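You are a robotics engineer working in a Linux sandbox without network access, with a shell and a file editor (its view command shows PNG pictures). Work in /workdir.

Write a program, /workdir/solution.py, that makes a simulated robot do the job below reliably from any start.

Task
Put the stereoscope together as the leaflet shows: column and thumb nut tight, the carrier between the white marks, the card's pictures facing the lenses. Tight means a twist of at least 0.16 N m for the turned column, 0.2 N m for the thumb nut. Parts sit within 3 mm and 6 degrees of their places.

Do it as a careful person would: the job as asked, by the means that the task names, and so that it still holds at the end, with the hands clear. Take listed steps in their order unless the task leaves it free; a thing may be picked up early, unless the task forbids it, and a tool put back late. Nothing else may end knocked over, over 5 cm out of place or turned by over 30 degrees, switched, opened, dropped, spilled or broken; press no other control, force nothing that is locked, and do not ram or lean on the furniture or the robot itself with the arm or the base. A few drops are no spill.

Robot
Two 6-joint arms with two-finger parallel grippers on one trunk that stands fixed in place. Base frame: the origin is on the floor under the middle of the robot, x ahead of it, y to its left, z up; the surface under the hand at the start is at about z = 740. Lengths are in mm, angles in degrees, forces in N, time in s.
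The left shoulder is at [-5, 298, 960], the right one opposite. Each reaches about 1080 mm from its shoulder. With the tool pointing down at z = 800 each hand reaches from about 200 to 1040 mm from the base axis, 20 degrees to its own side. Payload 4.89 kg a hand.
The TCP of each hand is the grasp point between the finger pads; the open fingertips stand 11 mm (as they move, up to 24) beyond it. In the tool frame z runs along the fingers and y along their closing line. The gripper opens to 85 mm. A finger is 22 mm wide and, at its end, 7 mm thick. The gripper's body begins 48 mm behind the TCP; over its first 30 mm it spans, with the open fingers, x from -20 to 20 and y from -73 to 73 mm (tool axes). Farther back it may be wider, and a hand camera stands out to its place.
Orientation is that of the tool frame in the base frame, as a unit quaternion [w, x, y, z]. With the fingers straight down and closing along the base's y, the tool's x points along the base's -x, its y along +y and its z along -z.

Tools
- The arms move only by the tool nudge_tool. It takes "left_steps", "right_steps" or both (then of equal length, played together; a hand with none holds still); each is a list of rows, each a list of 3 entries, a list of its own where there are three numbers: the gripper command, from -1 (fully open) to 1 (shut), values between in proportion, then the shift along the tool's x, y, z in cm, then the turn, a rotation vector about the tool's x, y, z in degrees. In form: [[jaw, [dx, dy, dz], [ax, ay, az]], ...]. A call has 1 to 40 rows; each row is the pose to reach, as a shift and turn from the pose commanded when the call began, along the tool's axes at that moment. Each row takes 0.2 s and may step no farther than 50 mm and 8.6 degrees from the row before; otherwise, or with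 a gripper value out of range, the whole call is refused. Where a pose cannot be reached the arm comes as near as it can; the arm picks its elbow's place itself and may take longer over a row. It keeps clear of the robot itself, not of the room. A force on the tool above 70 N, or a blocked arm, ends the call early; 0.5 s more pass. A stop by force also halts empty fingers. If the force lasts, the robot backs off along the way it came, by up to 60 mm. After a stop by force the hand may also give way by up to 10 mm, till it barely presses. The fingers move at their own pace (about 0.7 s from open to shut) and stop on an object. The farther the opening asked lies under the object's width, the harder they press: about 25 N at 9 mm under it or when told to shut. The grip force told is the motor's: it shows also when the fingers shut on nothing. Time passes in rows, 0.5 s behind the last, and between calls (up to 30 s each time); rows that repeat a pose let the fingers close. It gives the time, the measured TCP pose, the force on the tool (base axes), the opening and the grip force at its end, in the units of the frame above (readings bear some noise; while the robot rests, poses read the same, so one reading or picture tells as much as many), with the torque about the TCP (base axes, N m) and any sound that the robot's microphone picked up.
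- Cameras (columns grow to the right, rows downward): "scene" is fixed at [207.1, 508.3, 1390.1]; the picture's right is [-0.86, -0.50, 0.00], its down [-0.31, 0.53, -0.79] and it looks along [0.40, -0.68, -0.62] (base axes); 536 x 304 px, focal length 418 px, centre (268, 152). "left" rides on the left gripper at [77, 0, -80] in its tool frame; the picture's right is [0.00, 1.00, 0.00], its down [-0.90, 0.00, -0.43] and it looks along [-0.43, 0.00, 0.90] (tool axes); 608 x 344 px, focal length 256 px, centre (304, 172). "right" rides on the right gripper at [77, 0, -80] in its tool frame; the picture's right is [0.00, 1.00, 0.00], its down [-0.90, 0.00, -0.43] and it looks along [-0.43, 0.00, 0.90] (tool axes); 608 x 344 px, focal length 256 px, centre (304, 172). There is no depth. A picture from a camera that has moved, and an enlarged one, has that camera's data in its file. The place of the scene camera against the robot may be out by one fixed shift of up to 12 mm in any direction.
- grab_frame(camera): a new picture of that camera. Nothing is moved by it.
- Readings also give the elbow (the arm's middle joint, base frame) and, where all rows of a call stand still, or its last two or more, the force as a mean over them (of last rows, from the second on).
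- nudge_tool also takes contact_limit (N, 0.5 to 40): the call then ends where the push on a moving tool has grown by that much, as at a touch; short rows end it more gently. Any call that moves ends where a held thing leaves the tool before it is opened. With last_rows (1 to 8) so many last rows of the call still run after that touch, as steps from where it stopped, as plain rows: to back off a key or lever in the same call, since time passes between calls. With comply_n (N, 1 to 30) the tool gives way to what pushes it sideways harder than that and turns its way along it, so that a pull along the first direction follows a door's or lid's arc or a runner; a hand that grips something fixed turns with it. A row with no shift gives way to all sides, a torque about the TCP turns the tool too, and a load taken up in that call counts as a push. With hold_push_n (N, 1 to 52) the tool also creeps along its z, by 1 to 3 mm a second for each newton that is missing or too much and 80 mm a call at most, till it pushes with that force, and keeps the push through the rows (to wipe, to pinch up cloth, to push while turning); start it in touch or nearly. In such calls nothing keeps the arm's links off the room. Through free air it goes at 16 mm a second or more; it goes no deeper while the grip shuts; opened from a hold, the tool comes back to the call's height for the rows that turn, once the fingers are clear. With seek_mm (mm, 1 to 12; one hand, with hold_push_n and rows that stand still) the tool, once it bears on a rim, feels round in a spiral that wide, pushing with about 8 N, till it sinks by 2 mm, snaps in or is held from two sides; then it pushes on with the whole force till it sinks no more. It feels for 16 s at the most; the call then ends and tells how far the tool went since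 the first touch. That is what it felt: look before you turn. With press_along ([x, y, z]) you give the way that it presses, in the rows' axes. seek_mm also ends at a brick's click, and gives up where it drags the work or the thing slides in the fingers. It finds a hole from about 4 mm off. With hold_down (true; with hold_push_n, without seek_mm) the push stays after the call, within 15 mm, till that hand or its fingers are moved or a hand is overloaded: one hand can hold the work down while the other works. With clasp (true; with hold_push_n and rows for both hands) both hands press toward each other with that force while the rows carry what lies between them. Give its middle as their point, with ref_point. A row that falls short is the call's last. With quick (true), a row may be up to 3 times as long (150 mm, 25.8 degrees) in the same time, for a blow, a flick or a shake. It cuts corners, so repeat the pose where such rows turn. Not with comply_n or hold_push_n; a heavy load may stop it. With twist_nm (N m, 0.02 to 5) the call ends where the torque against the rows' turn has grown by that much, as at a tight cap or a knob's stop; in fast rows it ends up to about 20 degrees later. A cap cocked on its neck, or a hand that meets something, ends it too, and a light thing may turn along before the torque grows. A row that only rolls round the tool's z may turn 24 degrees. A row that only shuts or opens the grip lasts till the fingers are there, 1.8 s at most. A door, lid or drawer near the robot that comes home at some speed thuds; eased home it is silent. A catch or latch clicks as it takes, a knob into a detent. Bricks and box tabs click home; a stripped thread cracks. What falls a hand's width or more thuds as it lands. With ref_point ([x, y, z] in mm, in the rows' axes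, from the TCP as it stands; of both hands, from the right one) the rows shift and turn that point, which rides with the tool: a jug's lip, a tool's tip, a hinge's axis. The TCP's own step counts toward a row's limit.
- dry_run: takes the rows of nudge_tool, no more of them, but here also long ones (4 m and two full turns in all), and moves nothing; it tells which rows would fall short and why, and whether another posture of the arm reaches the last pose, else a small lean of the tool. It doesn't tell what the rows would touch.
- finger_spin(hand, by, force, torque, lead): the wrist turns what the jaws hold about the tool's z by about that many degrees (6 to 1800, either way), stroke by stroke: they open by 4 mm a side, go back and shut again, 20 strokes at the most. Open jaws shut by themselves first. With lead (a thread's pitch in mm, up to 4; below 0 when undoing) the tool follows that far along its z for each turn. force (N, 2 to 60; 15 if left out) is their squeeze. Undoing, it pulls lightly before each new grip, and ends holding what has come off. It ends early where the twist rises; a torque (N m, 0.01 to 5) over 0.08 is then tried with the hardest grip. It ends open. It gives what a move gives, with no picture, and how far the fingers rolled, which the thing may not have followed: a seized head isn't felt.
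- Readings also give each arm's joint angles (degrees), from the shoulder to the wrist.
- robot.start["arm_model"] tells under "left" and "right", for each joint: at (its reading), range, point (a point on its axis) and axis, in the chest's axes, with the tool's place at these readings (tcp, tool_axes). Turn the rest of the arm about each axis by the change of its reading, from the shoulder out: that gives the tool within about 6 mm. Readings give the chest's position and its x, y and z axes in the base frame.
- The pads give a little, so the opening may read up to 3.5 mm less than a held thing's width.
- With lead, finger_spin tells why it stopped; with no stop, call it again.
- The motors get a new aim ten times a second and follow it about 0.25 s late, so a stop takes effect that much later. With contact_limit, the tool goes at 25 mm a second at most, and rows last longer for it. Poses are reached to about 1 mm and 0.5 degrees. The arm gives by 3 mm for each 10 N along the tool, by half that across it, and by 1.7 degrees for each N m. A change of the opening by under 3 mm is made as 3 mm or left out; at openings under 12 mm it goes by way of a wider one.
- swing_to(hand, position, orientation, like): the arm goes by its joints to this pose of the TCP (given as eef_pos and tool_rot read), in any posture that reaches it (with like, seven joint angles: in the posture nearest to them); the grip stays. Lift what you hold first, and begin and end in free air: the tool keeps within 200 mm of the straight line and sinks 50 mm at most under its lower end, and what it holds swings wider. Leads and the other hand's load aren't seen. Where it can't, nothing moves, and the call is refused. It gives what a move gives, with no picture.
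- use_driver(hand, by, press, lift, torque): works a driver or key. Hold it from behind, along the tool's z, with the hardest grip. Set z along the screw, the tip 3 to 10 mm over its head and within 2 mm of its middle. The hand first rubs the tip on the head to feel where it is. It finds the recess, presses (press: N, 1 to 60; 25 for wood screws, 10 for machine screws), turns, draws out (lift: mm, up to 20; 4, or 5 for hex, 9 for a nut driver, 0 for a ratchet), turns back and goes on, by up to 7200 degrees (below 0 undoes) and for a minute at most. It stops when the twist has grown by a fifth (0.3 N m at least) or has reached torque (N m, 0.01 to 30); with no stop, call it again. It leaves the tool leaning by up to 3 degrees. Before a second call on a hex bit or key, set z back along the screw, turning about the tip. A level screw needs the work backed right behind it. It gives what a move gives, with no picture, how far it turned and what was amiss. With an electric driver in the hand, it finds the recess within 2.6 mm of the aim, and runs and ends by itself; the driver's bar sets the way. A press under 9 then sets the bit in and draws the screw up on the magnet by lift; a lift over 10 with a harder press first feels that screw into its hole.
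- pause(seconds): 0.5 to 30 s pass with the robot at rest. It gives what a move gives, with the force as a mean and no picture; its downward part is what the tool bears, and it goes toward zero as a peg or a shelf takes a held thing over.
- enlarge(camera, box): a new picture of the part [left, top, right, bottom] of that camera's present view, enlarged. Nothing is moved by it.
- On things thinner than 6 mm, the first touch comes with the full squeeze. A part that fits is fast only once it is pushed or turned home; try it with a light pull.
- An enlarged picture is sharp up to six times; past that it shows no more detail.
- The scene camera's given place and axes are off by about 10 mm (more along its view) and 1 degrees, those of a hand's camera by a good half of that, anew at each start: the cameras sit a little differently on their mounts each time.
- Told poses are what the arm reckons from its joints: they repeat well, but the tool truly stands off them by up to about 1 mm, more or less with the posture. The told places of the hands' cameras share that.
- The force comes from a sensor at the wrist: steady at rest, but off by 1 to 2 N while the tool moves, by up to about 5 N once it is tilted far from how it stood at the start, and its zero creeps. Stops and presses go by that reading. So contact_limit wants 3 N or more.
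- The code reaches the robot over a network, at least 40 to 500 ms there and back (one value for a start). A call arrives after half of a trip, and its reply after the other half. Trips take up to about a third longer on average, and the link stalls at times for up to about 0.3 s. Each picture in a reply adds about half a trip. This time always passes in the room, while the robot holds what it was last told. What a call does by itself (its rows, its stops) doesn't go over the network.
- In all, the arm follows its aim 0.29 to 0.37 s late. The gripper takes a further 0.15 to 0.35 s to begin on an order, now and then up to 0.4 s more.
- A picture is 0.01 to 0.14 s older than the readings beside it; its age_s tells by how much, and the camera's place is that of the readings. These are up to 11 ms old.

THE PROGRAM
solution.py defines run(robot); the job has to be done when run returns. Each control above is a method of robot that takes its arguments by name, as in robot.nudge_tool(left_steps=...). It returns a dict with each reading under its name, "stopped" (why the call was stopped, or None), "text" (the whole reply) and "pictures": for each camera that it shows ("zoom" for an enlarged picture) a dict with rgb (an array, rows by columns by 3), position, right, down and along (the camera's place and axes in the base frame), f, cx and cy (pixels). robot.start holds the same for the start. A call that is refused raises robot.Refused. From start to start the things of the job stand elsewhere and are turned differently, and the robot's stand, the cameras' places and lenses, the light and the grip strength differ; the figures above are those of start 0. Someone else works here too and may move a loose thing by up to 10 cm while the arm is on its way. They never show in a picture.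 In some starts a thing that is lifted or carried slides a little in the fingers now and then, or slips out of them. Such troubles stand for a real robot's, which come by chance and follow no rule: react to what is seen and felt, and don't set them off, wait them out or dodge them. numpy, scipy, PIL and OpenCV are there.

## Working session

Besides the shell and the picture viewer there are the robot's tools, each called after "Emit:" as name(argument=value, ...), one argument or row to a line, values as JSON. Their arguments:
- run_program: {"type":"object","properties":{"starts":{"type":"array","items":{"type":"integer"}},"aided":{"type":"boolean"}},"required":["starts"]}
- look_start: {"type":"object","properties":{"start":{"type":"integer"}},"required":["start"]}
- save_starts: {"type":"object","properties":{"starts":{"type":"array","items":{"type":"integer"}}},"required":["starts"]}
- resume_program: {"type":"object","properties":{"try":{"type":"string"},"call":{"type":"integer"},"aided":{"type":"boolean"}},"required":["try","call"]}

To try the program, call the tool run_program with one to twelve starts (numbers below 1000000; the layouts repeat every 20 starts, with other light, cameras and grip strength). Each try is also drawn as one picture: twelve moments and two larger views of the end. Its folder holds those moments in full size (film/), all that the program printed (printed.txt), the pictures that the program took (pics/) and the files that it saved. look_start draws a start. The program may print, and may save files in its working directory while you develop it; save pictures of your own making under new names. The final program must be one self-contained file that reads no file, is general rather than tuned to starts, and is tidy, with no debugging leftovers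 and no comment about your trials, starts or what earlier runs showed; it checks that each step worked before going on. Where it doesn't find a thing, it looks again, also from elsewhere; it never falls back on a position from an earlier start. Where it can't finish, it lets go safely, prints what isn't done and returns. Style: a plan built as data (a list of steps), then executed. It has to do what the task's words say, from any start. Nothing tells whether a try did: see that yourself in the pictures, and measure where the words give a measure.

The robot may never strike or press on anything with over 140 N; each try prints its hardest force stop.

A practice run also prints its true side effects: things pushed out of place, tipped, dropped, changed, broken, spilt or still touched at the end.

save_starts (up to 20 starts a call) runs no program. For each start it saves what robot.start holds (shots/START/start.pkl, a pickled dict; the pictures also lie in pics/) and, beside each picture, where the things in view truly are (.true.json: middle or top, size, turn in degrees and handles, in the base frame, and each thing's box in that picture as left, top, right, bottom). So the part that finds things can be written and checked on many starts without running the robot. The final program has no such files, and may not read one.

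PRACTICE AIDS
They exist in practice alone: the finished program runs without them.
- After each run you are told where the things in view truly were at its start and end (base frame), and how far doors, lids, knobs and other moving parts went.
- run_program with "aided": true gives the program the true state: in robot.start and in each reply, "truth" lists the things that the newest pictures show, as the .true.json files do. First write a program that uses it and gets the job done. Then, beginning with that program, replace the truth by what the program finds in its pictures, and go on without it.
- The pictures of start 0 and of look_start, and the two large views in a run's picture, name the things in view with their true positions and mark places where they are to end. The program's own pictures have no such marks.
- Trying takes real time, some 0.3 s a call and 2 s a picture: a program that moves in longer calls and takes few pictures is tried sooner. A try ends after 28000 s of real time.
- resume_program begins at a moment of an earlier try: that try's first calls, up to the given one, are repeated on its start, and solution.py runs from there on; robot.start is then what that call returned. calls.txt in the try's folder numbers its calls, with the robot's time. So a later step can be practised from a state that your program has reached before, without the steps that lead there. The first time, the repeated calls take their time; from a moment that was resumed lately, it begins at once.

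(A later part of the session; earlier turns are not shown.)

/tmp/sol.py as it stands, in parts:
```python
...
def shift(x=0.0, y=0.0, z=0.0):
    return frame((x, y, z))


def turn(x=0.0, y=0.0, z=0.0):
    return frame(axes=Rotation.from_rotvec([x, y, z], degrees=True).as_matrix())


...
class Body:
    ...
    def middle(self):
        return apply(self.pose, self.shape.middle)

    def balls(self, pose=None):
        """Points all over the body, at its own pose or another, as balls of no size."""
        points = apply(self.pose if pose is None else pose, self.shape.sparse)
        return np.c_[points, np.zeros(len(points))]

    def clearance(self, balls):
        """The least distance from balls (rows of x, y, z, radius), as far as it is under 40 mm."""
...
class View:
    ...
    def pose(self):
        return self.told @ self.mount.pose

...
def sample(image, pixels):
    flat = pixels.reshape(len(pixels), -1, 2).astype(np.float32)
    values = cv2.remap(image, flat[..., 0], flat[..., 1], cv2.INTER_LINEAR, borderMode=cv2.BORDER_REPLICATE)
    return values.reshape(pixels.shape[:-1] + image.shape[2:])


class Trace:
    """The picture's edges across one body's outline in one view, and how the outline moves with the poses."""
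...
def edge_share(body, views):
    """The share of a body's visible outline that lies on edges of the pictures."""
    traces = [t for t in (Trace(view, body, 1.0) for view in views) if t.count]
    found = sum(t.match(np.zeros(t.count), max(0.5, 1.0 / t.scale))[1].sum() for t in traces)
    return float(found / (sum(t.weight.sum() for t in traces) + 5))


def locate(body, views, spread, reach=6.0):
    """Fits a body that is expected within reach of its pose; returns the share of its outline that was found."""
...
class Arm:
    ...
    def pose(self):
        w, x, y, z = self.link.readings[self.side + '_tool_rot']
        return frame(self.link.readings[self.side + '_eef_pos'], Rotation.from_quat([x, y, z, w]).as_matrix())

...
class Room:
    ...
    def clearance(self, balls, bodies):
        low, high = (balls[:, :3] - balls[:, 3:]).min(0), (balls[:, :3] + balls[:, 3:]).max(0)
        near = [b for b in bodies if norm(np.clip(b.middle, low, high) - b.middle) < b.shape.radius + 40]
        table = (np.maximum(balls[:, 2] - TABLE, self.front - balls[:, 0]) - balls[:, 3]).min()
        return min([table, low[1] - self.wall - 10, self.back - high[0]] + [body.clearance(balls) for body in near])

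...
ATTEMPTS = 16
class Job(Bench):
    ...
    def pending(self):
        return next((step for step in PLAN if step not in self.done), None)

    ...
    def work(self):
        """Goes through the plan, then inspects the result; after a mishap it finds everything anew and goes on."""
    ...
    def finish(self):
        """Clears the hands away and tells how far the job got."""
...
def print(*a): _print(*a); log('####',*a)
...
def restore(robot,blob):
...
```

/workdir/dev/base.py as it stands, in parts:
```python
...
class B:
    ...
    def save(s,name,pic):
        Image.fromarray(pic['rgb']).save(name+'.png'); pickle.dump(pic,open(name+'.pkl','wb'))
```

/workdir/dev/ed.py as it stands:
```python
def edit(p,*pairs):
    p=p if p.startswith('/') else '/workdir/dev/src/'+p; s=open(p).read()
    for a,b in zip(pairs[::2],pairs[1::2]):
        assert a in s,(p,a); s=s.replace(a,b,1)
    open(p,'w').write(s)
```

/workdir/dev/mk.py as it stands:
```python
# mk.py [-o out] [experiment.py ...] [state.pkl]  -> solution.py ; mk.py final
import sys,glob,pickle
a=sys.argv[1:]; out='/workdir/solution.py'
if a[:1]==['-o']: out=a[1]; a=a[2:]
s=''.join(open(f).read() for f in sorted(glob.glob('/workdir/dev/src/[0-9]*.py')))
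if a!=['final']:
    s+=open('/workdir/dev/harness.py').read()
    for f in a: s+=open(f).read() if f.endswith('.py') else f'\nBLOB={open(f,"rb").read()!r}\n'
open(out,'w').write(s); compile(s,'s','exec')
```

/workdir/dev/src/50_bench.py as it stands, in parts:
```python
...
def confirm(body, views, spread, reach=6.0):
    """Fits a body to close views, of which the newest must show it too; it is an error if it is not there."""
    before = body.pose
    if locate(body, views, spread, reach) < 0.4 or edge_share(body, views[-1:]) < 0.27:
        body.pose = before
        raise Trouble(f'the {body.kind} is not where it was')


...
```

View /workdir/runs/045_start151/film.png

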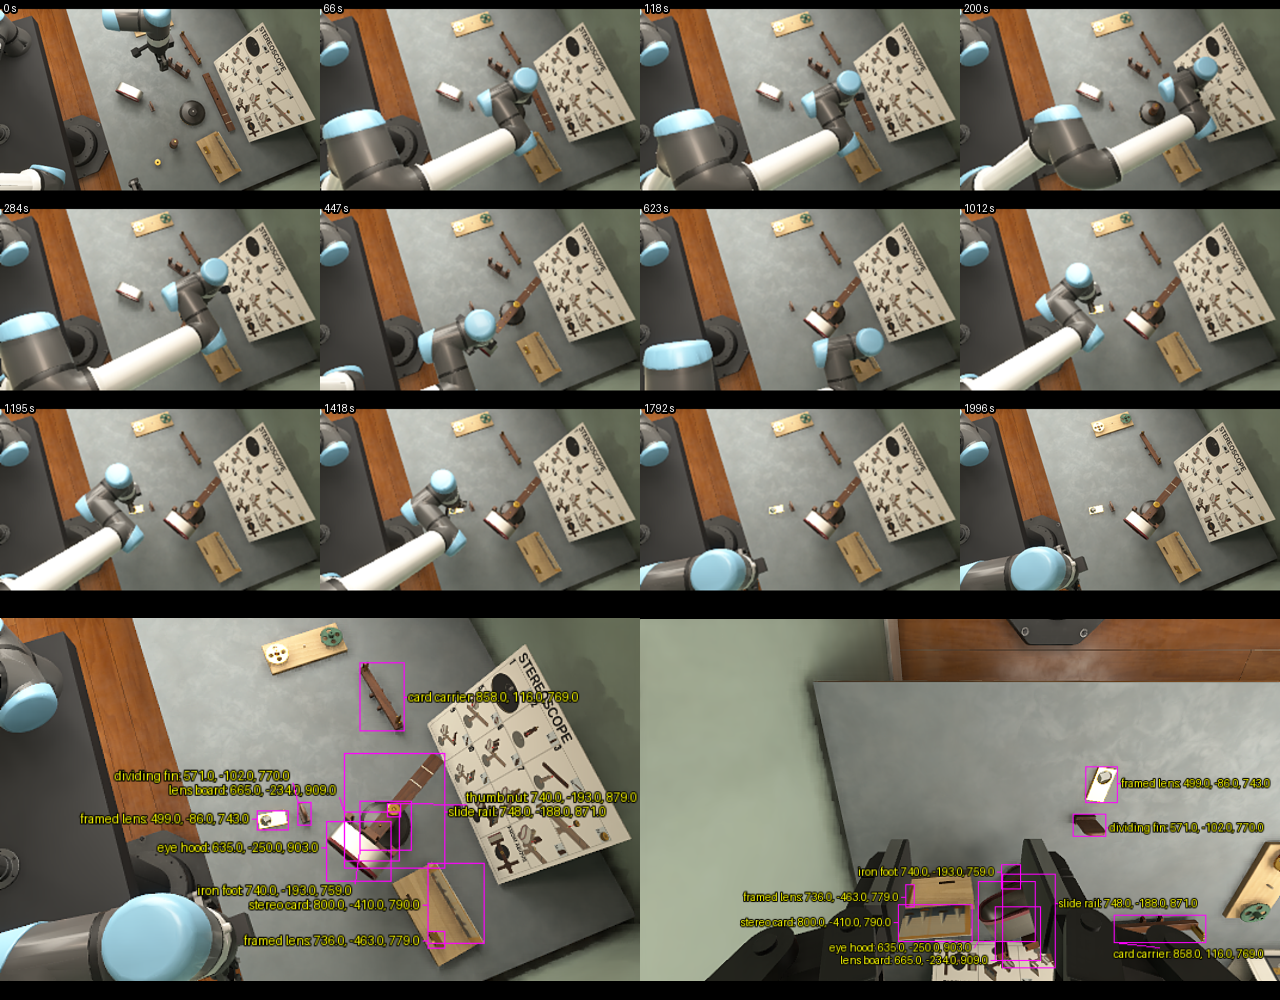

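```bash
cd /workdir; sed -n '422,429p;473,484p;530,537p;582,593p;640,647p;692,701p' runs/045_start151/log.txt | cut -c1-200; python3 - <<'EOF'
from PIL import Image
d='runs/045_start151/'
ims=[Image.open(d+f'fit{i:03d}.jpg').resize((608,344)) for i in (56,57,58,59,60,61)]
m=Image.new('RGB',(1216,344*3))
for k,i in enumerate(ims): m.paste(i,(608*(k%2),344*(k//2)))
m.save('/tmp/m.png')
EOF
```

```text
===== lens 1 t 826.2 call 341
  stages: 6 [(90, 0), (120, 0), (150, 0), (180, 0), (-150, 0), (-120, 0)] 
    call342 t=843.6 r  {'quick': True} pos=[492.4, -98.1, 853.2] F=[0.6, 0.3, 0.1] T=-0.05 o=0.0  
  examine#56 lens n=1 e=0.86 c=0.11 d=[ 0.2 -0.2 -0.3 -0.3  0.7 -1.6] at=[466.1 -80.9 742.8] yaw=-122.2 tilt=90.7 ERR=[-0.3  0.3 -0.6] T39/90
    call344 t=849.1 r  {'quick': True} pos=[547.5, -92.7, 820.8] F=[0.9, -1.8, 1.1] T=-0.21 o=0.0  
    call345 t=850.8 r  {} pos=[547.4, -92.7, 820.9] F=[0.8, -1.8, 1.2] T=-0.2 o=48.0  
  confirm#57 lens n=2 0.86 last=0.00 d=[-0.  0. -0.  0. -0. -0.] at=[466.1 -80.9 742.8] yaw=57.8 tilt=90.7 ERR=[-0.3  0.3 -0.6] T39/90
#### lens 1: the lens is not where it was
===== lens 1 t 911.4 call 372
  stages: 6 [(90, 0), (120, 0), (150, 0), (180, 0), (-150, 0), (-120, 0)] 
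    call373 t=938.8 r  {'quick': True} pos=[492.3, -97.9, 853.3] F=[0.8, 0.1, -0.1] T=-0.03 o=0.0  
  examine#58 lens n=1 e=0.86 c=0.12 d=[ 0.1 -0.1 -0.2 -0.2  0.7 -1.3] at=[466.1 -81.  742.9] yaw=-124.6 tilt=90.7 ERR=[-0.3  0.3 -0.5] T39/90
    call375 t=944.3 r  {'quick': True} pos=[536.4, -91.2, 826.6] F=[0.8, -1.5, 0.6] T=-0.14 o=0.0  
    call376 t=946.0 r  {} pos=[536.5, -91.1, 826.7] F=[0.9, -1.5, 0.9] T=-0.14 o=48.4  
  confirm#59 lens n=2 0.87 last=0.82 d=[-0.1 -0.  -0.   0.  -0.   0.3] at=[466.1 -80.9 742.8] yaw=48.3 tilt=90.7 ERR=[-0.3  0.3 -0.6] T39/90
    call378 t=951.0 r  {'contact_limit': 5} pos=[502.5, -86.1, 766.5] F=[1.0, -1.3, 1.2] T=-0.1 o=48.4  
    call379 t=952.8 r  {} pos=[501.5, -86.6, 766.0] F=[0.9, -1.4, 0.9] T=-0.14 o=48.4  
    call380 t=954.5 r  {} pos=[501.5, -86.0, 766.5] F=[0.9, -1.4, 0.3] T=-0.15 o=48.4  
  confirm#60 lens n=3 0.87 last=0.00 d=[ 0.  0.  0. -0.  0. -0.] at=[466.1 -80.9 742.8] yaw=48.3 tilt=90.7 ERR=[-0.3  0.3 -0.6] T39/90
#### lens 1: the lens is not where it was
===== lens 1 t 1022.6 call 409
  stages: 6 [(90, 0), (120, 0), (150, 0), (180, 0), (-150, 0), (-120, 0)] 
    call410 t=1043.9 r  {'quick': True} pos=[492.4, -98.1, 853.1] F=[0.3, -0.2, -0.3] T=0.0 o=0.0  
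  examine#61 lens n=1 e=0.86 c=0.12 d=[ 0.1 -0.  -0.3 -0.3  0.8 -1.6] at=[466.1 -80.9 742.9] yaw=-124.3 tilt=90.8 ERR=[-0.3  0.4 -0.5] T39/90
    call412 t=1049.4 r  {'quick': True} pos=[547.4, -92.5, 820.8] F=[1.5, -1.6, 0.8] T=-0.16 o=0.0  
    call413 t=1051.1 r  {} pos=[547.4, -92.5, 820.9] F=[1.4, -2.0, 0.8] T=-0.19 o=48.0  
  confirm#62 lens n=2 0.86 last=0.00 d=[-0. -0. -0.  0. -0. -0.] at=[466.1 -80.9 742.9] yaw=55.7 tilt=90.8 ERR=[-0.3  0.4 -0.5] T39/90
#### lens 1: the lens is not where it was
===== lens 1 t 1113.1 call 441
  stages: 6 [(90, 0), (120, 0), (150, 0), (180, 0), (-150, 0), (-120, 0)] 
    call442 t=1129.2 r  {'quick': True} pos=[492.5, -98.4, 853.0] F=[0.4, 0.0, -0.3] T=-0.01 o=0.0  
  examine#63 lens n=1 e=0.86 c=0.12 d=[ 0.1 -0.1 -0.5 -0.3  0.7 -1.5] at=[466.  -80.9 742.9] yaw=-124.1 tilt=90.7 ERR=[-0.4  0.4 -0.6] T39/90
    call444 t=1134.5 r  {'quick': True} pos=[535.9, -91.2, 826.8] F=[0.8, -1.6, 0.9] T=-0.14 o=0.0  
    call445 t=1136.2 r  {} pos=[535.9, -91.2, 826.8] F=[1.0, -1.6, 0.8] T=-0.13 o=48.0  
  confirm#64 lens n=2 0.86 last=0.81 d=[-0.   0.1  0.   0.   0.1  0.1] at=[466.  -81.  742.8] yaw=57.6 tilt=90.7 ERR=[-0.3  0.3 -0.5] T39/90
    call447 t=1141.3 r  {'contact_limit': 5} pos=[501.5, -85.5, 766.7] F=[0.5, -1.7, 0.3] T=-0.16 o=48.0  
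    call448 t=1143.0 r  {} pos=[501.6, -86.6, 765.8] F=[0.8, -1.0, 0.4] T=-0.11 o=48.0  
    call449 t=1144.7 r  {} pos=[501.7, -86.4, 766.2] F=[1.2, -1.3, 0.5] T=-0.13 o=48.0  
  confirm#65 lens n=3 0.86 last=0.00 d=[-0.  0.  0.  0.  0.  0.] at=[466.  -81.  742.8] yaw=57.6 tilt=90.7 ERR=[-0.3  0.3 -0.5] T39/90
#### lens 1: the lens is not where it was
===== lens 1 t 1208.0 call 479
  stages: 6 [(90, 0), (120, 0), (150, 0), (180, 0), (-150, 0), (-120, 0)] 
    call480 t=1224.0 r  {'quick': True} pos=[491.9, -98.4, 853.3] F=[0.1, -0.4, 0.2] T=-0.03 o=0.0  
  examine#66 lens n=1 e=0.86 c=0.12 d=[ 0.1 -0.  -0.2 -0.3  0.8 -1.7] at=[466.1 -81.  742.9] yaw=-124.4 tilt=90.8 ERR=[-0.2  0.3 -0.5] T39/90
    call482 t=1229.4 r  {'quick': True} pos=[547.5, -92.9, 820.6] F=[1.5, -1.9, 0.6] T=-0.2 o=0.0  
    call483 t=1231.1 r  {} pos=[547.5, -92.9, 820.7] F=[1.4, -1.7, 1.2] T=-0.18 o=48.0  
  confirm#67 lens n=2 0.86 last=0.00 d=[ 0.  0.  0. -0. -0. -0.] at=[466.1 -81.  742.9] yaw=55.6 tilt=90.8 ERR=[-0.2  0.3 -0.5] T39/90
#### lens 1: the lens is not where it was
===== lens 1 t 1291.4 call 511
  stages: 6 [(90, 0), (120, 0), (150, 0), (180, 0), (-150, 0), (-120, 0)] 
    call512 t=1314.3 r  {'quick': True} pos=[492.4, -97.5, 853.1] F=[0.1, -0.1, -0.1] T=0.0 o=0.0  
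  examine#68 lens n=1 e=0.85 c=0.12 d=[ 0.1 -0.1 -0.4 -0.3  0.8 -1.7] at=[466.  -80.9 742.9] yaw=-123.2 tilt=90.8 ERR=[-0.3  0.4 -0.6] T39/90
    call514 t=1319.7 r  {'quick': True} pos=[536.5, -91.3, 826.6] F=[1.2, -1.6, 0.9] T=-0.15 o=0.0  
    call515 t=1321.4 r  {} pos=[536.5, -91.2, 826.7] F=[1.2, -1.9, 0.7] T=-0.16 o=48.8  
  confirm#69 lens n=2 0.86 last=0.81 d=[-0.2 -0.   0.  -0.   0.2  0.1] at=[466.  -80.9 742.7] yaw=59.5 tilt=90.7 ERR=[-0.3  0.4 -0.7] T39/90
    call517 t=1326.4 r  {'contact_limit': 5} pos=[501.4, -86.0, 766.3] F=[1.3, -1.9, 0.8] T=-0.16 o=48.4  
  confirm#70 lens n=3 0.86 last=0.00 d=[ 0.  0.  0. -0. -0. -0.] at=[466.  -80.9 742.7] yaw=59.5 tilt=90.7 ERR=[-0.3  0.4 -0.7] T39/90
#### lens 1: the lens is not where it was
```

View /tmp/m.png

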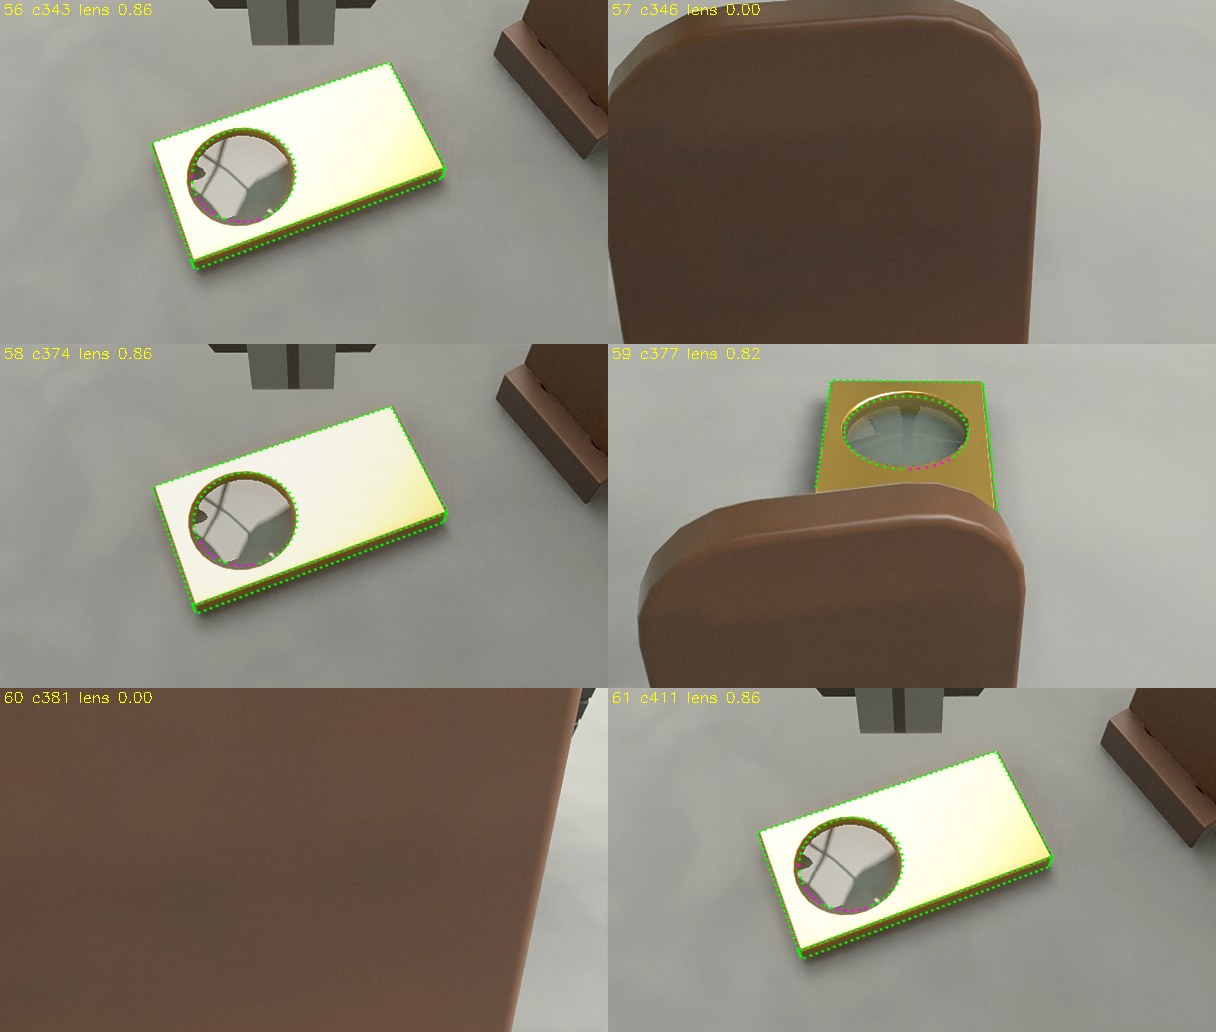

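```bash
cd /workdir; for s in 148 149 150 152 153 154 155 156 157 158 159; do echo "== $s"; grep -v "^    call" runs/045_start$s/log.txt | grep "####\|lower\|feel\|fits.*False\|stages\|drag\|=====" | awk '/=====/{printf "\n %s%s:", $2, ($3=="t"?"":$3); next} /lower/{printf " L%s", $2; next} /stages/{printf " stage"; next} {printf " [%s]", substr($0,1,70)}'; echo; done
```

```text
== 148

 column: [#### column: the right arm was stopped (stopped in row 16 (right hand)]
 column: L4.1
 rail: [#### rail: the right arm was stopped (stopped in row 3 (right hand): t]
 rail: [#### rail: the rail is not where it was]
 rail: L0.2
 nut: L7.8
 hood: L0.2
 board: L0.1
 lens1: L-0.4
 lens2: L1.6
 fin: L0.0
 carrier: L0.4
 card: L6.6
 inspect: [#### The stereoscope is put together.]
== 149

 column: L3.6
 rail: L-0.1
 nut: [#### nut: the nut is not where it was]
 nut: L7.4
 hood: L-0.1
 board: L-0.1
 lens1: L-0.2
 lens2: L-0.1
 fin: L0.1
 carrier: L-0.6
 card: L-0.5
 inspect: [#### The stereoscope is put together.]
== 150

 column: [#### column: the right arm was stopped (stopped in row 7 (right hand):]
 column: L3.7
 rail: L0.2
 nut: L8.0
 hood: L-0.1
 board: L-0.2
 lens1: L-0.3
 lens2: L-0.2
 fin: L-0.3
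 carrier: L0.2
 card: L0.3
 inspect: [#### The stereoscope is put together.]
== 152

 column: stage L-0.0
 column: L3.9
 rail: L-0.0
 nut: L7.6
 hood: L0.1
 board: L-0.1
 lens1: L-0.2
 lens2: L-0.2
 fin: [#### fin: the right arm was stopped (stopped in row 8 (right hand): th]
 fin: [#### fin: the right arm was stopped (stopped in row 5 (right hand): th]
 fin: L-0.2
 carrier: L0.3
 card: L10.7
 inspect: [#### The stereoscope is put together.]
== 153

 column: L3.9
 rail: L0.1
 nut: stage L0.0
 nut: L7.9
 hood: L0.1
 board: L0.0
 lens1: L-0.1
 lens2: L0.0
 fin: L-0.4
 carrier: L0.4
 card: L-0.1
 inspect: [#### The stereoscope is put together.]
== 154

 column: L3.9
 rail: L0.0
 nut: L7.8
 hood: L0.2
 board: stage L-0.0
 board: L0.2
 lens1: L0.0
 lens2: L-0.3
 fin: L0.1
 carrier: L-0.1
 card: L0.0
 inspect: [#### The stereoscope is put together.]
== 155

 column: L3.7
 rail: L0.2
 nut: L7.6
 hood: L0.0
 board: L0.3
 lens1: L-0.2
 lens2: L0.0
 fin: L0.3
 carrier: L-0.1
 card: L-0.0
 inspect: [#### The stereoscope is put together.]
== 156

 column: stage L-0.1
 column: stage L-0.6
 column: L3.9
 rail: L0.4
 nut: L7.8
 hood: L8.4 L-0.1
 board: L0.1
 lens1: L-0.3
 lens2: L-0.4
 fin: L-0.2
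 carrier: L-0.1
 card: L0.1
 inspect: [#### The stereoscope is put together.]
== 157

 column: L3.9
 rail: L0.5
 nut: L7.9
 hood: L0.2
 board: L-0.1
 lens1: L-0.3
 lens2: L-0.4
 fin: L0.2
 carrier: L0.4
 card: L-0.3
 inspect: [#### The stereoscope is put together.]
== 158

 column: stage L0.0
 column: L4.1
 rail: L0.1
 nut: L8.0
 hood: L-0.0
 board: L0.1
 lens1: L0.2
 lens2: L0.0
 fin: L0.2
 carrier: L-0.4
 card: L-0.1
 inspect: [#### The stereoscope is put together.]
== 159

 column: L3.8
 rail: L-0.0
 nut: L7.4
 hood: stage L-0.0
 hood: L0.0
 board: L0.0
 lens1: L-0.1
 lens2: L0.2
 fin: L0.2
 carrier: L0.2
 card: L0.2
 inspect: [#### The stereoscope is put together.]
```

```bash
cd /workdir; cat runs/045_start1{48,49,50,52,53,54,55,56,57,58,59}/log.txt | grep "confirm#" | sed 's/last=//' | awk '{k=$2; a=$4+0; l=$5+0; if(!(k in m)||l<m[k])m[k]=l; if(!(k in n)||a<n[k])n[k]=a; c[k]++} END{for(k in c)print k,c[k],"min all",n[k],"min last",m[k]}'; grep -h "confirm#" runs/045_start1{48,49,50,52,53,54,55,56,57,58,59}/log.txt | awk '{split($5,a,"="); if(a[2]<0.45) print}' | cut -c1-190; ls runs/045_start151/state*
```

```text
column 59 min all 0.62 min last 0.54
board 68 min all 0.65 min last 0.45
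nut 26 min all 0.66 min last 0.13
rail 128 min all 0.63 min last 0.07
foot 59 min all 0.61 min last 0.53
card 22 min all 0.62 min last 0.41
carrier 44 min all 0.55 min last 0.56
lens 44 min all 0.75 min last 0.7
fin 26 min all 0.67 min last 0.67
hood 24 min all 0.59 min last 0.52
  confirm#24 rail n=3 0.66 last=0.07 d=[-0.  0.  0. -0. -0.  0.] at=[ 918.3 -169.9  740. ] yaw=-92.2 tilt=0.1 ERR=[ 1.9 93.1 -0. ] T-92/0
  confirm#78 rail n=3 0.71 last=0.43 d=[ 0.2  0.  -0.4  0.  -0.2 -0. ] at=[ 787.8 -196.3  859.6] yaw=30.7 tilt=0.2 ERR=[ 0.4 -0.3 -0.3] T31/0
  confirm#91 card n=2 0.62 last=0.41 d=[-0.2  0.1 -0.2 -0.3  0.3 -0.5] at=[ 792.8 -439.3  745.7] yaw=-20.4 tilt=0.4 ERR=[ 0.9 -0.1  0.2] T-20/0
  confirm#21 nut n=3 0.66 last=0.13 d=[ 0.  0.  0.  0. -0. -0.] at=[ 650.7 -398.8  741.3] yaw=-12.2 tilt=0.0 ERR=[ 12.7 -59.8   1.3] T101/0
  confirm#73 rail n=3 0.79 last=0.42 d=[-0.  -0.   0.5  0.   0.2 -0. ] at=[ 522.6 -159.4  860.5] yaw=70.1 tilt=0.2 ERR=[0.1 0.  0.5] T70/0
runs/045_start151/state_023_column.pkl
runs/045_start151/state_064_rail.pkl
runs/045_start151/state_089_nut.pkl
runs/045_start151/state_158_hood.pkl
runs/045_start151/state_197_board.pkl
runs/045_start151/state_226_lens1.pkl
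runs/045_start151/state_244_trouble.pkl
runs/045_start151/state_270_lens1.pkl
runs/045_start151/state_290_lens1.pkl
runs/045_start151/state_303_trouble.pkl
runs/045_start151/state_341_lens1.pkl
runs/045_start151/state_346_trouble.pkl
runs/045_start151/state_372_lens1.pkl
runs/045_start151/state_381_trouble.pkl
runs/045_start151/state_409_lens1.pkl
runs/045_start151/state_414_trouble.pkl
runs/045_start151/state_441_lens1.pkl
runs/045_start151/state_450_trouble.pkl
runs/045_start151/state_479_lens1.pkl
runs/045_start151/state_484_trouble.pkl
runs/045_start151/state_511_lens1.pkl
runs/045_start151/state_518_trouble.pkl
runs/045_start151/state_546_lens1.pkl
runs/045_start151/state_551_trouble.pkl
runs/045_start151/state_578_lens1.pkl
runs/045_start151/state_584_trouble.pkl
runs/045_start151/state_612_lens1.pkl
runs/045_start151/state_621_trouble.pkl
runs/045_start151/state_650_lens1.pkl
runs/045_start151/state_655_trouble.pkl
runs/045_start151/state_682_lens1.pkl
runs/045_start151/state_688_trouble.pkl
runs/045_start151/state_716_lens1.pkl
runs/045_start151/state_724_trouble.pkl
runs/045_start151/state_753_lens1.pkl
runs/045_start151/state_758_trouble.pkl
```

```bash
cd /workdir; cat > /tmp/t.py <<'EOF'
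exec(open('/workdir/dev/ed.py').read())
edit('50_bench.py',
'''    """Fits a body to close views, of which the newest must show it too; it is an error if it is not there."""
    before = body.pose
    if locate(body, views, spread, reach) < 0.4 or edge_share(body, views[-1:]) < 0.27:
''','''    """Fits a body to the close views in which nothing hides it; it is an error if the newest does not show it too."""
    before, views = body.pose, [view for view in views if Trace(view, body, 1.0).count > 20]
    if views and (locate(body, views, spread, reach) < 0.4 or edge_share(body, views[-1:]) < 0.27):
''')
EOF
python3 /tmp/t.py; cat dev/fake.py; cat dev/e14.py
```

```text
"""Kinematic stand-in for the robot (development only). usage: fake.py layout [options]"""
import sys,os,pickle,json,runpy,time,glob
import numpy as np, cv2
from scipy.spatial.transform import Rotation
G={}; exec(compile(''.join(open(f).read() for f in sorted(glob.glob('/workdir/dev/src/[12]*.py'))),'fakesrc','exec'),G); globals().update({k:v for k,v in G.items() if not k.startswith('__')})
NAMES={'leaflet':'leaflet','iron foot':'foot','slide rail':'rail','eye hood':'hood','lens board':'board','framed lens':'lens','dividing fin':'fin','card carrier':'carrier','stereo card':'card','turned column':'column','thumb nut':'nut','slotted holder':'holder'}
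BACK={v:k for k,v in NAMES.items()}
COL=dict(wood=(72,50,38),brass=(100,78,33),iron=(52,48,48),steel=(190,190,190),tin=(175,170,165),felt=(105,60,58),pasteboard=(120,102,78),beech=(125,100,70),paper=(180,172,165),pad=(28,28,28))
def layout(s):
    T={}
    for f in glob.glob(f'/workdir/shots/{s%20}/pics/000_*.true.json'):
        for t in json.load(open(f))['things']: T[(t['name'],tuple(t['centre']))]=t
    f=f'/workdir/dev/truth{s%20}.json'
    if os.path.exists(f):
        for t in json.load(open(f)): T[(t['name'],tuple(t['centre']))]=t
    out=[]
    for t in T.values():
        if t['name'] in NAMES:
            k=NAMES[t['name']]; sh=SHAPES[k]; P=shift(*t['centre'])@turn(z=t['yaw']+(90 if k in('holder','leaflet') else 0))
            if t['tilt']>45: P=P@turn(y=t['tilt'])
            P=P@shift(*-sh.middle); low=apply(P,sh.corners)[:,2].min()
            out.append(Body(sh,shift(z=(746 if k in('lens','card') else 740)-low)@P,k))
    ks=[b.kind for b in out]
    if 'holder' not in ks: out.append(Body(SHAPES['holder'],out[ks.index('card')].pose@shift(-35,0,-6),'holder'))
    if 'leaflet' not in ks:
        r=out[ks.index('rail')].pose[:3,3]; out.append(Body(SHAPES['leaflet'],shift(max(r[0]+45,870),-230,740),'leaflet'))
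    return out
class Fake:
    class Refused(Exception): pass
    def __init__(s,n,events=()):
        s.rng=np.random.default_rng(n); s.bodies=layout(n); st=pickle.load(open(f'/workdir/shots/{n%20}/start.pkl','rb'))
        s.wall={4:-625,6:-625,12:-625,5:-675,17:-675}.get(n%20,-575); s.t=0; s.pressed=None; s.calls=0; s.pics=0; s.events=list(events); s.fixed={}; s.turned={}; s.warn=set()
        s.start=st; link=Link(s); s.arms={k:Arm(link,k) for k in('left','right')}
        s.pose={k:a.pose for k,a in s.arms.items()}; s.open=dict(left=85.,right=85.); s.held=dict(left=None,right=None); s.grip={}; s.tz=0
        s.mount={k:from_vector(s.rng.normal(size=6)*[3,3,3,.3,.3,.3]) for k in s.pose}
        pics={k:s.render(k) for k in s.pose}; s.start=dict(st,**s.reply()); s.start['pictures']=dict(st['pictures'],**pics)
    def reply(s,stopped=None,**k):
        s.calls+=1; s.t+=0.5; r=dict(stopped=stopped,text=str(stopped or ''),time_s=round(s.t,1),pictures={})
        for a,p in s.pose.items():
            x,y,z,w=Rotation.from_matrix(p[:3,:3]).as_quat()
            r.update({a+'_eef_pos':p[:3,3].round(1).tolist(),a+'_tool_rot':np.round([w,x,y,z],3).tolist(),a+'_opening':round(s.open[a],1),a+'_wrist_force':[0,0,0],a+'_mean force':[0,0,0],a+'_ft_torque':[0,0,s.tz]})
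        r['truth']=[dict(name=BACK[b.kind],centre=b.middle.round().tolist(),tilt=round(angle(b.pose[:3,2],UP)),yaw=round(heading(b.pose[:3,1])-90-(90 if b.kind in('holder','leaflet') else 0))) for b in s.bodies]
        r.update(k); return r
    def render(s,side,box=None):
        p0=s.start['pictures'][side]; f,c=p0['f'],np.array([304.,172.])
        if box: z=608/(box[2]-box[0]); f,c=f*z,(c-box[:2])*z
        told=s.pose[side]@CAMERA; cam=told@s.mount[side]; back=inv(cam); S=2
        im=np.zeros((344*S,608*S,3),np.uint8); im[:]=(112,114,116)
        def draw(pts,col):
            L=apply(back,pts)
            if (L[:,2]<5).any():
                out=[]
                for a,b in zip(L,np.roll(L,-1,0)):
                    if a[2]>=5: out.append(a)
                    if (a[2]>=5)!=(b[2]>=5): out.append(a+(b-a)*(5-a[2])/(b[2]-a[2]))
                if len(out)<3: return
                L=np.array(out)
            px=np.clip((c+f*L[:,:2]/L[:,2:])*S-.5,-1e5,1e5); cv2.fillConvexPoly(im,np.rint(px*16).astype(np.int32),tuple(map(float,col)),8,4)
        draw(np.array([(0,s.wall,740),(1400,s.wall,740),(1400,s.wall,1800),(0,s.wall,1800)]),(78,92,75))
        items=[]; h=s.open[side]/2; tip=fingertip(2*h)
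        fingers=Body(type('S',(),dict(pieces=[p for p in pad_pieces(h,tip)])),s.pose[side])
        for b in s.bodies+[fingers]:
            eye=apply(inv(b.pose),cam[:3,3])
            for p in b.shape.pieces:
                top=apply(b.pose,p.points)[:,2]
                items.append(((round(top.min()/2)+(999 if b is s.held[side] else 0),-norm(p.middle-eye)) if b is not fingers else (top.min()/2+(0 if s.held[side] is not None else 99),0),b,p,eye))
        for _,b,p,eye in sorted(items,key=lambda i:i[0]):
            for t,n in zip(p.triangles,p.normals):
                if n@(eye-t[0])>0:
                    col=np.array(COL[p.material],float)
                    draw(apply(b.pose,t),np.clip(col*(0.8+0.38*(b.pose[:3,:3]@n)@unit(np.array([-.4,.3,.8]))),0,255))
            if b.kind=='card' and eye[0]<-1: draw(apply(b.pose,[(-.8,-80,13),(-.8,80,13),(-.8,80,33),(-.8,-80,33)]),(18,22,28))
            if b.kind=='rail' and p is b.shape.pieces[0] and eye[2]>12:
                for x in(80,120): draw(apply(b.pose,[(x-1,-15,12),(x+1,-15,12),(x+1,15,12),(x-1,15,12)]),(230,230,230))
                draw(apply(b.pose,circle(4.5,12)),(20,15,10))
        im=cv2.resize(im,(608,344),interpolation=cv2.INTER_AREA).astype(float)+s.rng.normal(0,2,(344,608,3)); s.pics+=1
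        return dict(rgb=np.clip(im,0,255).astype(np.uint8),position=told[:3,3].tolist(),right=told[:3,0].tolist(),down=told[:3,1].tolist(),along=told[:3,2].tolist(),f=f,cx=c[0],cy=c[1])
    def grab_frame(s,camera): return s.reply(pictures={camera:s.render(camera)})
    def enlarge(s,camera,box):
        assert 0<=box[0]<box[2]<=608 and 0<=box[1]<box[3]<=344,box
        return s.reply(pictures={'zoom':s.render(camera,box)})
    def pause(s,seconds): s.t+=seconds; return s.reply()
    def seats(s,part):
        for st in PLAN:
            if st.part.split()[0]==part.kind:
                for b in s.bodies:
                    if b.kind==st.base: yield st,b,b.pose@shift(*st.seat)
    def floor(s,part,pose,slack=1.0):
        """how far the part is above what stops it"""
        for st,b,seat in s.seats(part):
            d=norm((pose-seat)[:2,3]); h=pose[2,3]-seat[2,3]
            if d<12 and -20<h<st.depth+30 and pose[2,2]>.98:
                if d>slack and h>st.depth-1.6: return h-st.depth,None
                return h-(max(0,3.6-s.turned.get(part.kind,0)/288) if st.twist else 0),(st,b,seat)
        return apply(pose,part.shape.corners)[:,2].min()-740,None
    def say(s,m):
        if m not in s.warn: s.warn.add(m); print('FAKE:',m,'call',s.calls)
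    def nudge_tool(s,left_steps=None,right_steps=None,contact_limit=None,quick=False,hold_push_n=None,seek_mm=None,twist_nm=None,ref_point=(0,0,0),press_along=None,**k):
        side='left' if left_steps else 'right'; rows=left_steps or right_steps; json.dumps(rows); assert not k,k
        if not 1<=len(rows)<=40: raise s.Refused('rows')
        o=s.pose[side]; ref=shift(*ref_point); poses=[o@ref@from_vector(np.r_[np.array(r[1])*10,r[2]])@inv(ref) for r in rows]
        for a,b,r in zip([o]+poses,poses,rows):
            v=to_vector(inv(a)@b); m=3 if quick else 1
            if norm(v[:3])>50*m or norm(v[3:])>(max(24,8.6*m) if norm(v[3:5])<.01 else 8.6*m) or abs(r[0])>1: raise s.Refused(f'step {v}')
        stopped=None; s.t+=0.5; drop=0
        for p,r in zip(poses,rows):
            s.t+=0.2; part=s.held[side]; p=shift(z=-drop)@p; was=s.pose[side]
            if abs(s.arms[side].roll(p))>175: s.say('roll limit'); break
            if part is not None:
                h,on=s.floor(part,p@s.grip[side],4 if seek_mm else 3 if hold_push_n else 1)
                if on and (h<on[0].depth-2 or seek_mm):
                    d=(on[2]-p@s.grip[side])[:2,3]; p=shift(*d)@p
                if (hold_push_n or (h<.5 and norm(np.array(r[1]))==0)) and on and on[0].twist:
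                    dz=to_vector(inv(was)@p)[5]; s.turned[part.kind]=s.turned.get(part.kind,0)+dz; s.tz=round(.03+max(0,s.turned[part.kind]-1037)*.013,2)
                    if twist_nm and s.tz>twist_nm: stopped='the torque grew by the amount asked'
                if h<0 or hold_push_n:
                    p=shift(z=-h)@p; drop+=h
                    if contact_limit: stopped='the force on the tool changed by as much as was asked'
                    elif h<-2 and not hold_push_n: s.say(f'{part.kind} pressed by {h:.1f}')
                part.pose=p@s.grip[side]
                for b in s.bodies:
                    if b is not part and not(on or any(b is q for _,q,_ in s.seats(part))) and b.kind!='holder' and norm(b.middle-part.middle)<b.shape.radius+part.shape.radius:
                        if b.shape.distance(apply(inv(b.pose)@part.pose,part.shape.skin[::7])).min()<-.7: s.say(f'{part.kind} hits {b.kind}')
            elif hold_push_n:
                if s.pressed: s.pressed.pose=p@inv(was)@s.pressed.pose
            else: s.pressed=None
            s.pose[side]=p; want=42.5*(1-r[0])
            if abs(want-s.open[side])>1: s.fingers(side,want)
            balls=placed(p,hand_balls(round(s.open[side]))); L=s.arms[side].links(p)
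            if L is None: s.say('beyond the joints')
            else: balls=np.vstack([balls,L])
            if (balls[:,2]-balls[:,3]).min()<739.5: s.say('hand hits table')
            if (balls[:,1]-balls[:,3]).min()<s.wall: s.say('arm hits wall')
            for b in s.bodies:
                if contact_limit==3 and part is None and b.clearance(balls)<.5:
                    s.pressed=b; stopped='the force on the tool changed by as much as was asked'; print('FAKE presses on',b.kind)
                elif b is not s.held[side] and b.clearance(balls)<-1.2:
                    s.say(f'hand hits {b.kind}')
                    if contact_limit: stopped='the force on the tool changed by as much as was asked'
            for e in list(s.events):
                m=e(s,side)
                if m: s.events.remove(e); stopped=m if isinstance(m,str) else stopped
            if stopped: break
        if seek_mm: stopped='it sank and bears again'; s.t+=3
        if not stopped and s.held[side] is None: s.pose[side]=s.pose[side]@from_vector(s.rng.normal(size=6)*[.25,.25,.2,.03,.03,.03])
        return s.reply(stopped)
    def fingers(s,side,want):
        p=s.pose[side]; part=s.held[side]
        if part is not None:
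            if want>s.open[side]:
                s.held[side]=None; s.open[side]=want; s.tz=0; s.t+=1; h,on=s.floor(part,part.pose,3)
                if h>6: s.say(f'{part.kind} let go {h:.0f} above its rest')
                part.pose=shift(z=-h)@part.pose
                if on: part.pose=shift(*on[2][:2,3],part.pose[2,3])@turn(z=heading(part.pose[:3,0])); s.fixed[id(part)]=on[0].part
            return
        s.t+=1
        if want<s.open[side]:
            tip=fingertip(min(s.open[side],want+20))
            def inside(b):
                q=apply(inv(p)@b.pose,np.vstack([b.shape.skin,b.shape.at])); return q[(abs(q[:,0])<11)&(q[:,2]<tip)&(q[:,2]>tip-37)&(abs(q[:,1])<s.open[side]/2+.5)]
            for b,q in sorted(((b,inside(b)) for b in s.bodies),key=lambda r:-np.ptp(r[1][:,1]) if len(r[1])>3 else 0):
                if len(q)>3 and np.ptp(q[:,1])>want:
                    if b.kind not in('nut','column'):
                        ax=max([sg*b.pose[:3,i] for i in range(3) for sg in SIDES],key=lambda a:a@p[:3,1]); c=apply(p,q.mean(0))
                        b.pose=shift(*c)@frame(axes=Rotation.align_vectors([p[:3,1]],[ax])[0].as_matrix())@shift(*-c)@b.pose; q=inside(b)
                    b.pose=p@shift(y=-(q[:,1].max()+q[:,1].min())/2)@inv(p)@b.pose
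                    s.held[side],s.grip[side],s.open[side]=b,inv(p)@b.pose,max(1.9,np.ptp(q[:,1])-1); s.fixed.pop(id(b),0); return
        s.open[side]=want
def pad_pieces(h,tip):
    for sd in SIDES:
        yield Piece([(a*x,sd*y,z) for a in SIDES for y in (h+.1,h+6.9) for x,z in [(10.85,tip-37),(10.85,tip-3),(9.95,tip-.9),(7.85,tip)]],'pad')
if __name__=='__main__':
    os.makedirs(f'/tmp/fake{sys.argv[1]}',exist_ok=True); os.chdir(f'/tmp/fake{sys.argv[1]}')
    ev=[]
    if len(sys.argv)>3:
        exec(open('/workdir/dev/events.py').read()); ev=[eval(a) for a in sys.argv[3:]]
    r=Fake(int(sys.argv[1]),ev); t=time.time()
    try: runpy.run_path(sys.argv[2])['run'](r)
    finally: print('FAKE END',sys.argv[1],'placed',len(r.fixed),'sim',round(r.t),'calls',r.calls,'pics',r.pics,'cpu',round(time.time()-t),sorted(r.warn))

def run(robot):
    b=restore(robot,BLOB); b.handled=b.pending.part; b.surveyed=False
    global ATTEMPTS; ATTEMPTS=7
    try: b.work()
    finally: b.finish()
```

```bash
cd /workdir; cat dev/events.py; ls dev/*.py dev/*.sh | tr '\n' ' '; ls -la runs/045_start151 | head -20; ls -la --time-style=full-iso runs/045_start1*/film.png
```

```text
def drop(kind,rest,x,y,yaw,skip=0):
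    def e(s,side):
        p=s.held[side]
        if p is not None and p.kind==kind and p.pose[2,3]>800 and (kind not in('nut','column') or kind not in s.turned):
            G2={}; exec(compile(''.join(open(f).read() for f in sorted(glob.glob('/workdir/dev/src/[123]*.py'))),'x','exec'),G2)
            s.held[side]=None; s.open[side]=0.; p.pose=shift(x,y,740)@turn(z=yaw)@G2['rests'](kind)[rest]
            for d in range(0,400,10):
                for a in range(0,360,45):
                    p.pose=shift(x+d*np.cos(a*DEGREE),y+d*np.sin(a*DEGREE),740)@turn(z=yaw)@G2['rests'](kind)[rest]
                    if all(b is p or b.clearance(p.balls())>15 for b in s.bodies): print('FAKE drop',kind,p.middle.round(),'call',s.calls); return 'the held thing left the tool'
    return e
dev/_all.py dev/base.py dev/dims.py dev/e1.py dev/e10.py dev/e11.py dev/e12.py dev/e13.py dev/e14.py dev/e15.py dev/e2.py dev/e3.py dev/e4.py dev/e5.py dev/e6.py dev/e7.py dev/e8.py dev/e9.py dev/ed.py dev/events.py dev/fake.py dev/fk.sh dev/harness.py dev/log.sh dev/m.py dev/mk.py dev/mont.py dev/ortho.py dev/ov.py dev/r1.py dev/st.py dev/sum.sh dev/t1.py dev/t2.py dev/t3.py dev/t4.py dev/t5.py dev/t6.py dev/t7.py dev/t8.py dev/t9.py dev/tools.py total 4352
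drwxr-xr-x  4 agent agent    4096 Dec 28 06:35 .
drwxr-xr-x 96 agent agent    4096 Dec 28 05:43 ..
-rw-r--r--  1 agent agent   17138 Jan  1  1970 calls.txt
drwxr-xr-x  2 agent agent    4096 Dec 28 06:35 film
-rw-r--r--  1 agent agent 1501190 Jan  1  1970 film.png
-rw-r--r--  1 agent agent   24752 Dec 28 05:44 fit001.jpg
-rw-r--r--  1 agent agent   24749 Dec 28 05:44 fit002.jpg
-rw-r--r--  1 agent agent   22267 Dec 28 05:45 fit003.jpg
-rw-r--r--  1 agent agent   23881 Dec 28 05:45 fit004.jpg
-rw-r--r--  1 agent agent   29642 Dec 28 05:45 fit005.jpg
-rw-r--r--  1 agent agent   30260 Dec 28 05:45 fit006.jpg
-rw-r--r--  1 agent agent   23237 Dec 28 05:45 fit007.jpg
-rw-r--r--  1 agent agent   26536 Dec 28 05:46 fit008.jpg
-rw-r--r--  1 agent agent   26370 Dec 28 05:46 fit009.jpg
-rw-r--r--  1 agent agent   25428 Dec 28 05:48 fit010.jpg
-rw-r--r--  1 agent agent   33846 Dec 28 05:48 fit011.jpg
-rw-r--r--  1 agent agent   32692 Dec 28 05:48 fit012.jpg
-rw-r--r--  1 agent agent   30480 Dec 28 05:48 fit013.jpg
-rw-r--r--  1 agent agent   33541 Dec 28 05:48 fit014.jpg
-rw-r--r-- 1 agent agent 1442750 1970-01-01 00:00:00.000000000 +0000 runs/045_start148/film.png
-rw-r--r-- 1 agent agent 1430702 1970-01-01 00:00:00.000000000 +0000 runs/045_start149/film.png
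-rw-r--r-- 1 agent agent 1409986 1970-01-01 00:00:00.000000000 +0000 runs/045_start150/film.png
-rw-r--r-- 1 agent agent 1501190 1970-01-01 00:00:00.000000000 +0000 runs/045_start151/film.png
-rw-r--r-- 1 agent agent 1344694 1970-01-01 00:00:00.000000000 +0000 runs/045_start152/film.png
-rw-r--r-- 1 agent agent 1373727 1970-01-01 00:00:00.000000000 +0000 runs/045_start153/film.png
-rw-r--r-- 1 agent agent 1447252 1970-01-01 00:00:00.000000000 +0000 runs/045_start154/film.png
-rw-r--r-- 1 agent agent 1430823 1970-01-01 00:00:00.000000000 +0000 runs/045_start155/film.png
-rw-r--r-- 1 agent agent 1521174 1970-01-01 00:00:00.000000000 +0000 runs/045_start156/film.png
-rw-r--r-- 1 agent agent 1340034 1970-01-01 00:00:00.000000000 +0000 runs/045_start157/film.png
-rw-r--r-- 1 agent agent 1331810 1970-01-01 00:00:00.000000000 +0000 runs/045_start158/film.png
-rw-r--r-- 1 agent agent 1273822 1970-01-01 00:00:00.000000000 +0000 runs/045_start159/film.png
```

```bash
cd /workdir; cat >> dev/events.py <<'EOF'
G2={}; exec(compile(''.join(open(f).read() for f in sorted(glob.glob('/workdir/dev/src/[123]*.py'))),'x','exec'),G2)
def rdrop(kind,seed):
    rng=np.random.default_rng(seed); left=[rng.integers(3,45)]
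    def e(s,side):
        p=s.held[side]
        if p is not None and p.kind==kind and p.pose[2,3]>790 and (kind not in('nut','column') or kind not in s.turned):
            left[0]-=1
            if left[0]>0: return
            R=G2['rests'](kind); rest=0 if kind=='rail' else rng.integers(len(R)) if rng.random()<.3 else rng.integers(1,len(R))
            x,y=p.middle[:2]; s.held[side]=None; s.open[side]=0.
            for d in np.arange(20,400,2.):
                p.pose=shift(*(np.array([x,y])+rng.normal(size=2)*d*.6),740)@turn(z=rng.uniform(0,360))@R[rest]; B=p.balls()
                if B[:,0].min()>350 and B[:,1].min()>s.wall+5 and B[:,1].max()<220 and all(b is p or (b.clearance(B)>1 and p.clearance(b.balls())>1 and (b.kind!='leaflet' or B[:,0].max()<b.pose[0,3])) for b in s.bodies):
                    print('FAKE drop',kind,'rest',rest,p.middle.round(),'gap',round(min(b.clearance(B) for b in s.bodies if b is not p)),'call',s.calls); return 'the held thing left the tool'
    return e
EOF
cat > dev/stress.sh <<'EOF'
#!/bin/bash
# stress.sh starts...
cp /tmp/sol.py /tmp/sol_$$.py
for n in "$@"; do python3 - $n /tmp/sol_$$.py <<'PY'
import sys,random
n=int(sys.argv[1]); random.seed(n)
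ks=random.sample(['column','nut','hood','board','lens','lens','fin','carrier','rail'],4)
print(f"rm -rf /tmp/fake{n}; OMP_NUM_THREADS=1 timeout 2400 nice python3 /workdir/dev/fake.py {n} {sys.argv[2]} "+' '.join(f'"rdrop(\'{k}\',{n*10+i})"' for i,k in enumerate(ks))+f" > /tmp/f{n}.txt 2>&1")
PY
done | xargs -d '\n' -P ${P:-2} -I{} sh -c "{}"
EOF
chmod +x dev/stress.sh; python3 dev/mk.py -o /tmp/sol.py; nohup dev/stress.sh $(seq 300 319) >/dev/null 2>&1 &
cd /workdir; python3 dev/mk.py dev/e14.py runs/045_start151/state_341_lens1.pkl; sed -n '335,345p' runs/045_start151/calls.txt
```

```text
335 817.9 s enlarge
336 821.0 s nudge_tool
337 821.2 s enlarge
338 823.8 s nudge_tool
339 824.0 s enlarge
340 826.2 s nudge_tool
341 826.5 s enlarge
342 843.6 s nudge_tool
343 843.9 s enlarge
344 849.1 s nudge_tool
345 850.8 s nudge_tool
```

```bash
cd /workdir; cat > dev/e16.py <<'EOF'

def run(robot):
    b=restore(robot,BLOB); b.handled=b.pending.part
    global ATTEMPTS; ATTEMPTS=5
    try: b.work()
    finally: b.finish()
EOF
python3 dev/mk.py dev/e16.py runs/045_start151/state_341_lens1.pkl
```

```text
(no output)
```

Emit:
resume_program(
  try="045_start151",
  call=341,
  aided=true,
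)

```text
start 151: the program ran to its end; ended at 1358 s after 264 calls; force stops 0; side effects: none; picture: runs/046_start151/film.png
truly, at the start (base frame, mm): iron foot middle [740.0, -193.0, 759.0], turned 5.0 degrees; slide rail middle [877.0, -184.0, 751.0], turned -90.0 degrees; eye hood middle [497.0, -4.0, 771.0], turned 44.0 degrees; lens board middle [759.0, 31.0, 777.0], turned 31.0 degrees; framed lens middle [725.0, -374.0, 779.0], turned 7.0 degrees; framed lens middle [736.0, -463.0, 779.0], turned 7.0 degrees; dividing fin middle [571.0, -102.0, 770.0], turned -88.0 degrees; card carrier middle [858.0, 116.0, 769.0], turned 6.0 degrees; stereo card middle [800.0, -410.0, 790.0], turned 7.0 degrees; turned column middle [604.0, -297.0, 799.0], turned -93.0 degrees; thumb nut middle [510.0, -345.0, 747.0], turned -54.0 degrees; new wheel middle [655.0, 325.0, 764.0], turned -90.0 degrees; peg board middle [730.0, 325.0, 752.0], turned -90.0 degrees; corroded wheel middle [805.0, 325.0, 764.0], turned -90.0 degrees; slotted holder middle [765.0, -414.0, 748.0], turned -83.0 degrees
truly, at the end (base frame, mm): iron foot middle [740.0, -193.0, 759.0], turned 4.0 degrees; slide rail middle [748.0, -188.0, 871.0], turned 29.0 degrees; eye hood middle [635.0, -250.0, 903.0], turned 29.0 degrees; lens board middle [665.0, -234.0, 909.0], turned 29.0 degrees; framed lens middle [650.0, -207.0, 925.0], turned 29.0 degrees; framed lens middle [680.0, -262.0, 925.0], turned 29.0 degrees; dividing fin middle [693.0, -218.0, 902.0], turned 29.0 degrees; card carrier middle [827.0, -145.0, 889.0], turned 29.0 degrees; stereo card middle [827.0, -144.0, 929.0], turned 29.0 degrees; turned column middle [740.0, -193.0, 825.0], turned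 87.0 degrees; thumb nut middle [740.0, -193.0, 879.0], turned 98.0 degrees
lens 1: the right arm was stopped (stopped in row 10 (right hand): the held thing left the tool; the commanded pose is now the measured one)
fin: the right arm was stopped (stopped in row 8 (right hand): the held thing left the tool; the commanded pose is now the measured one)
The stereoscope is put together.
```

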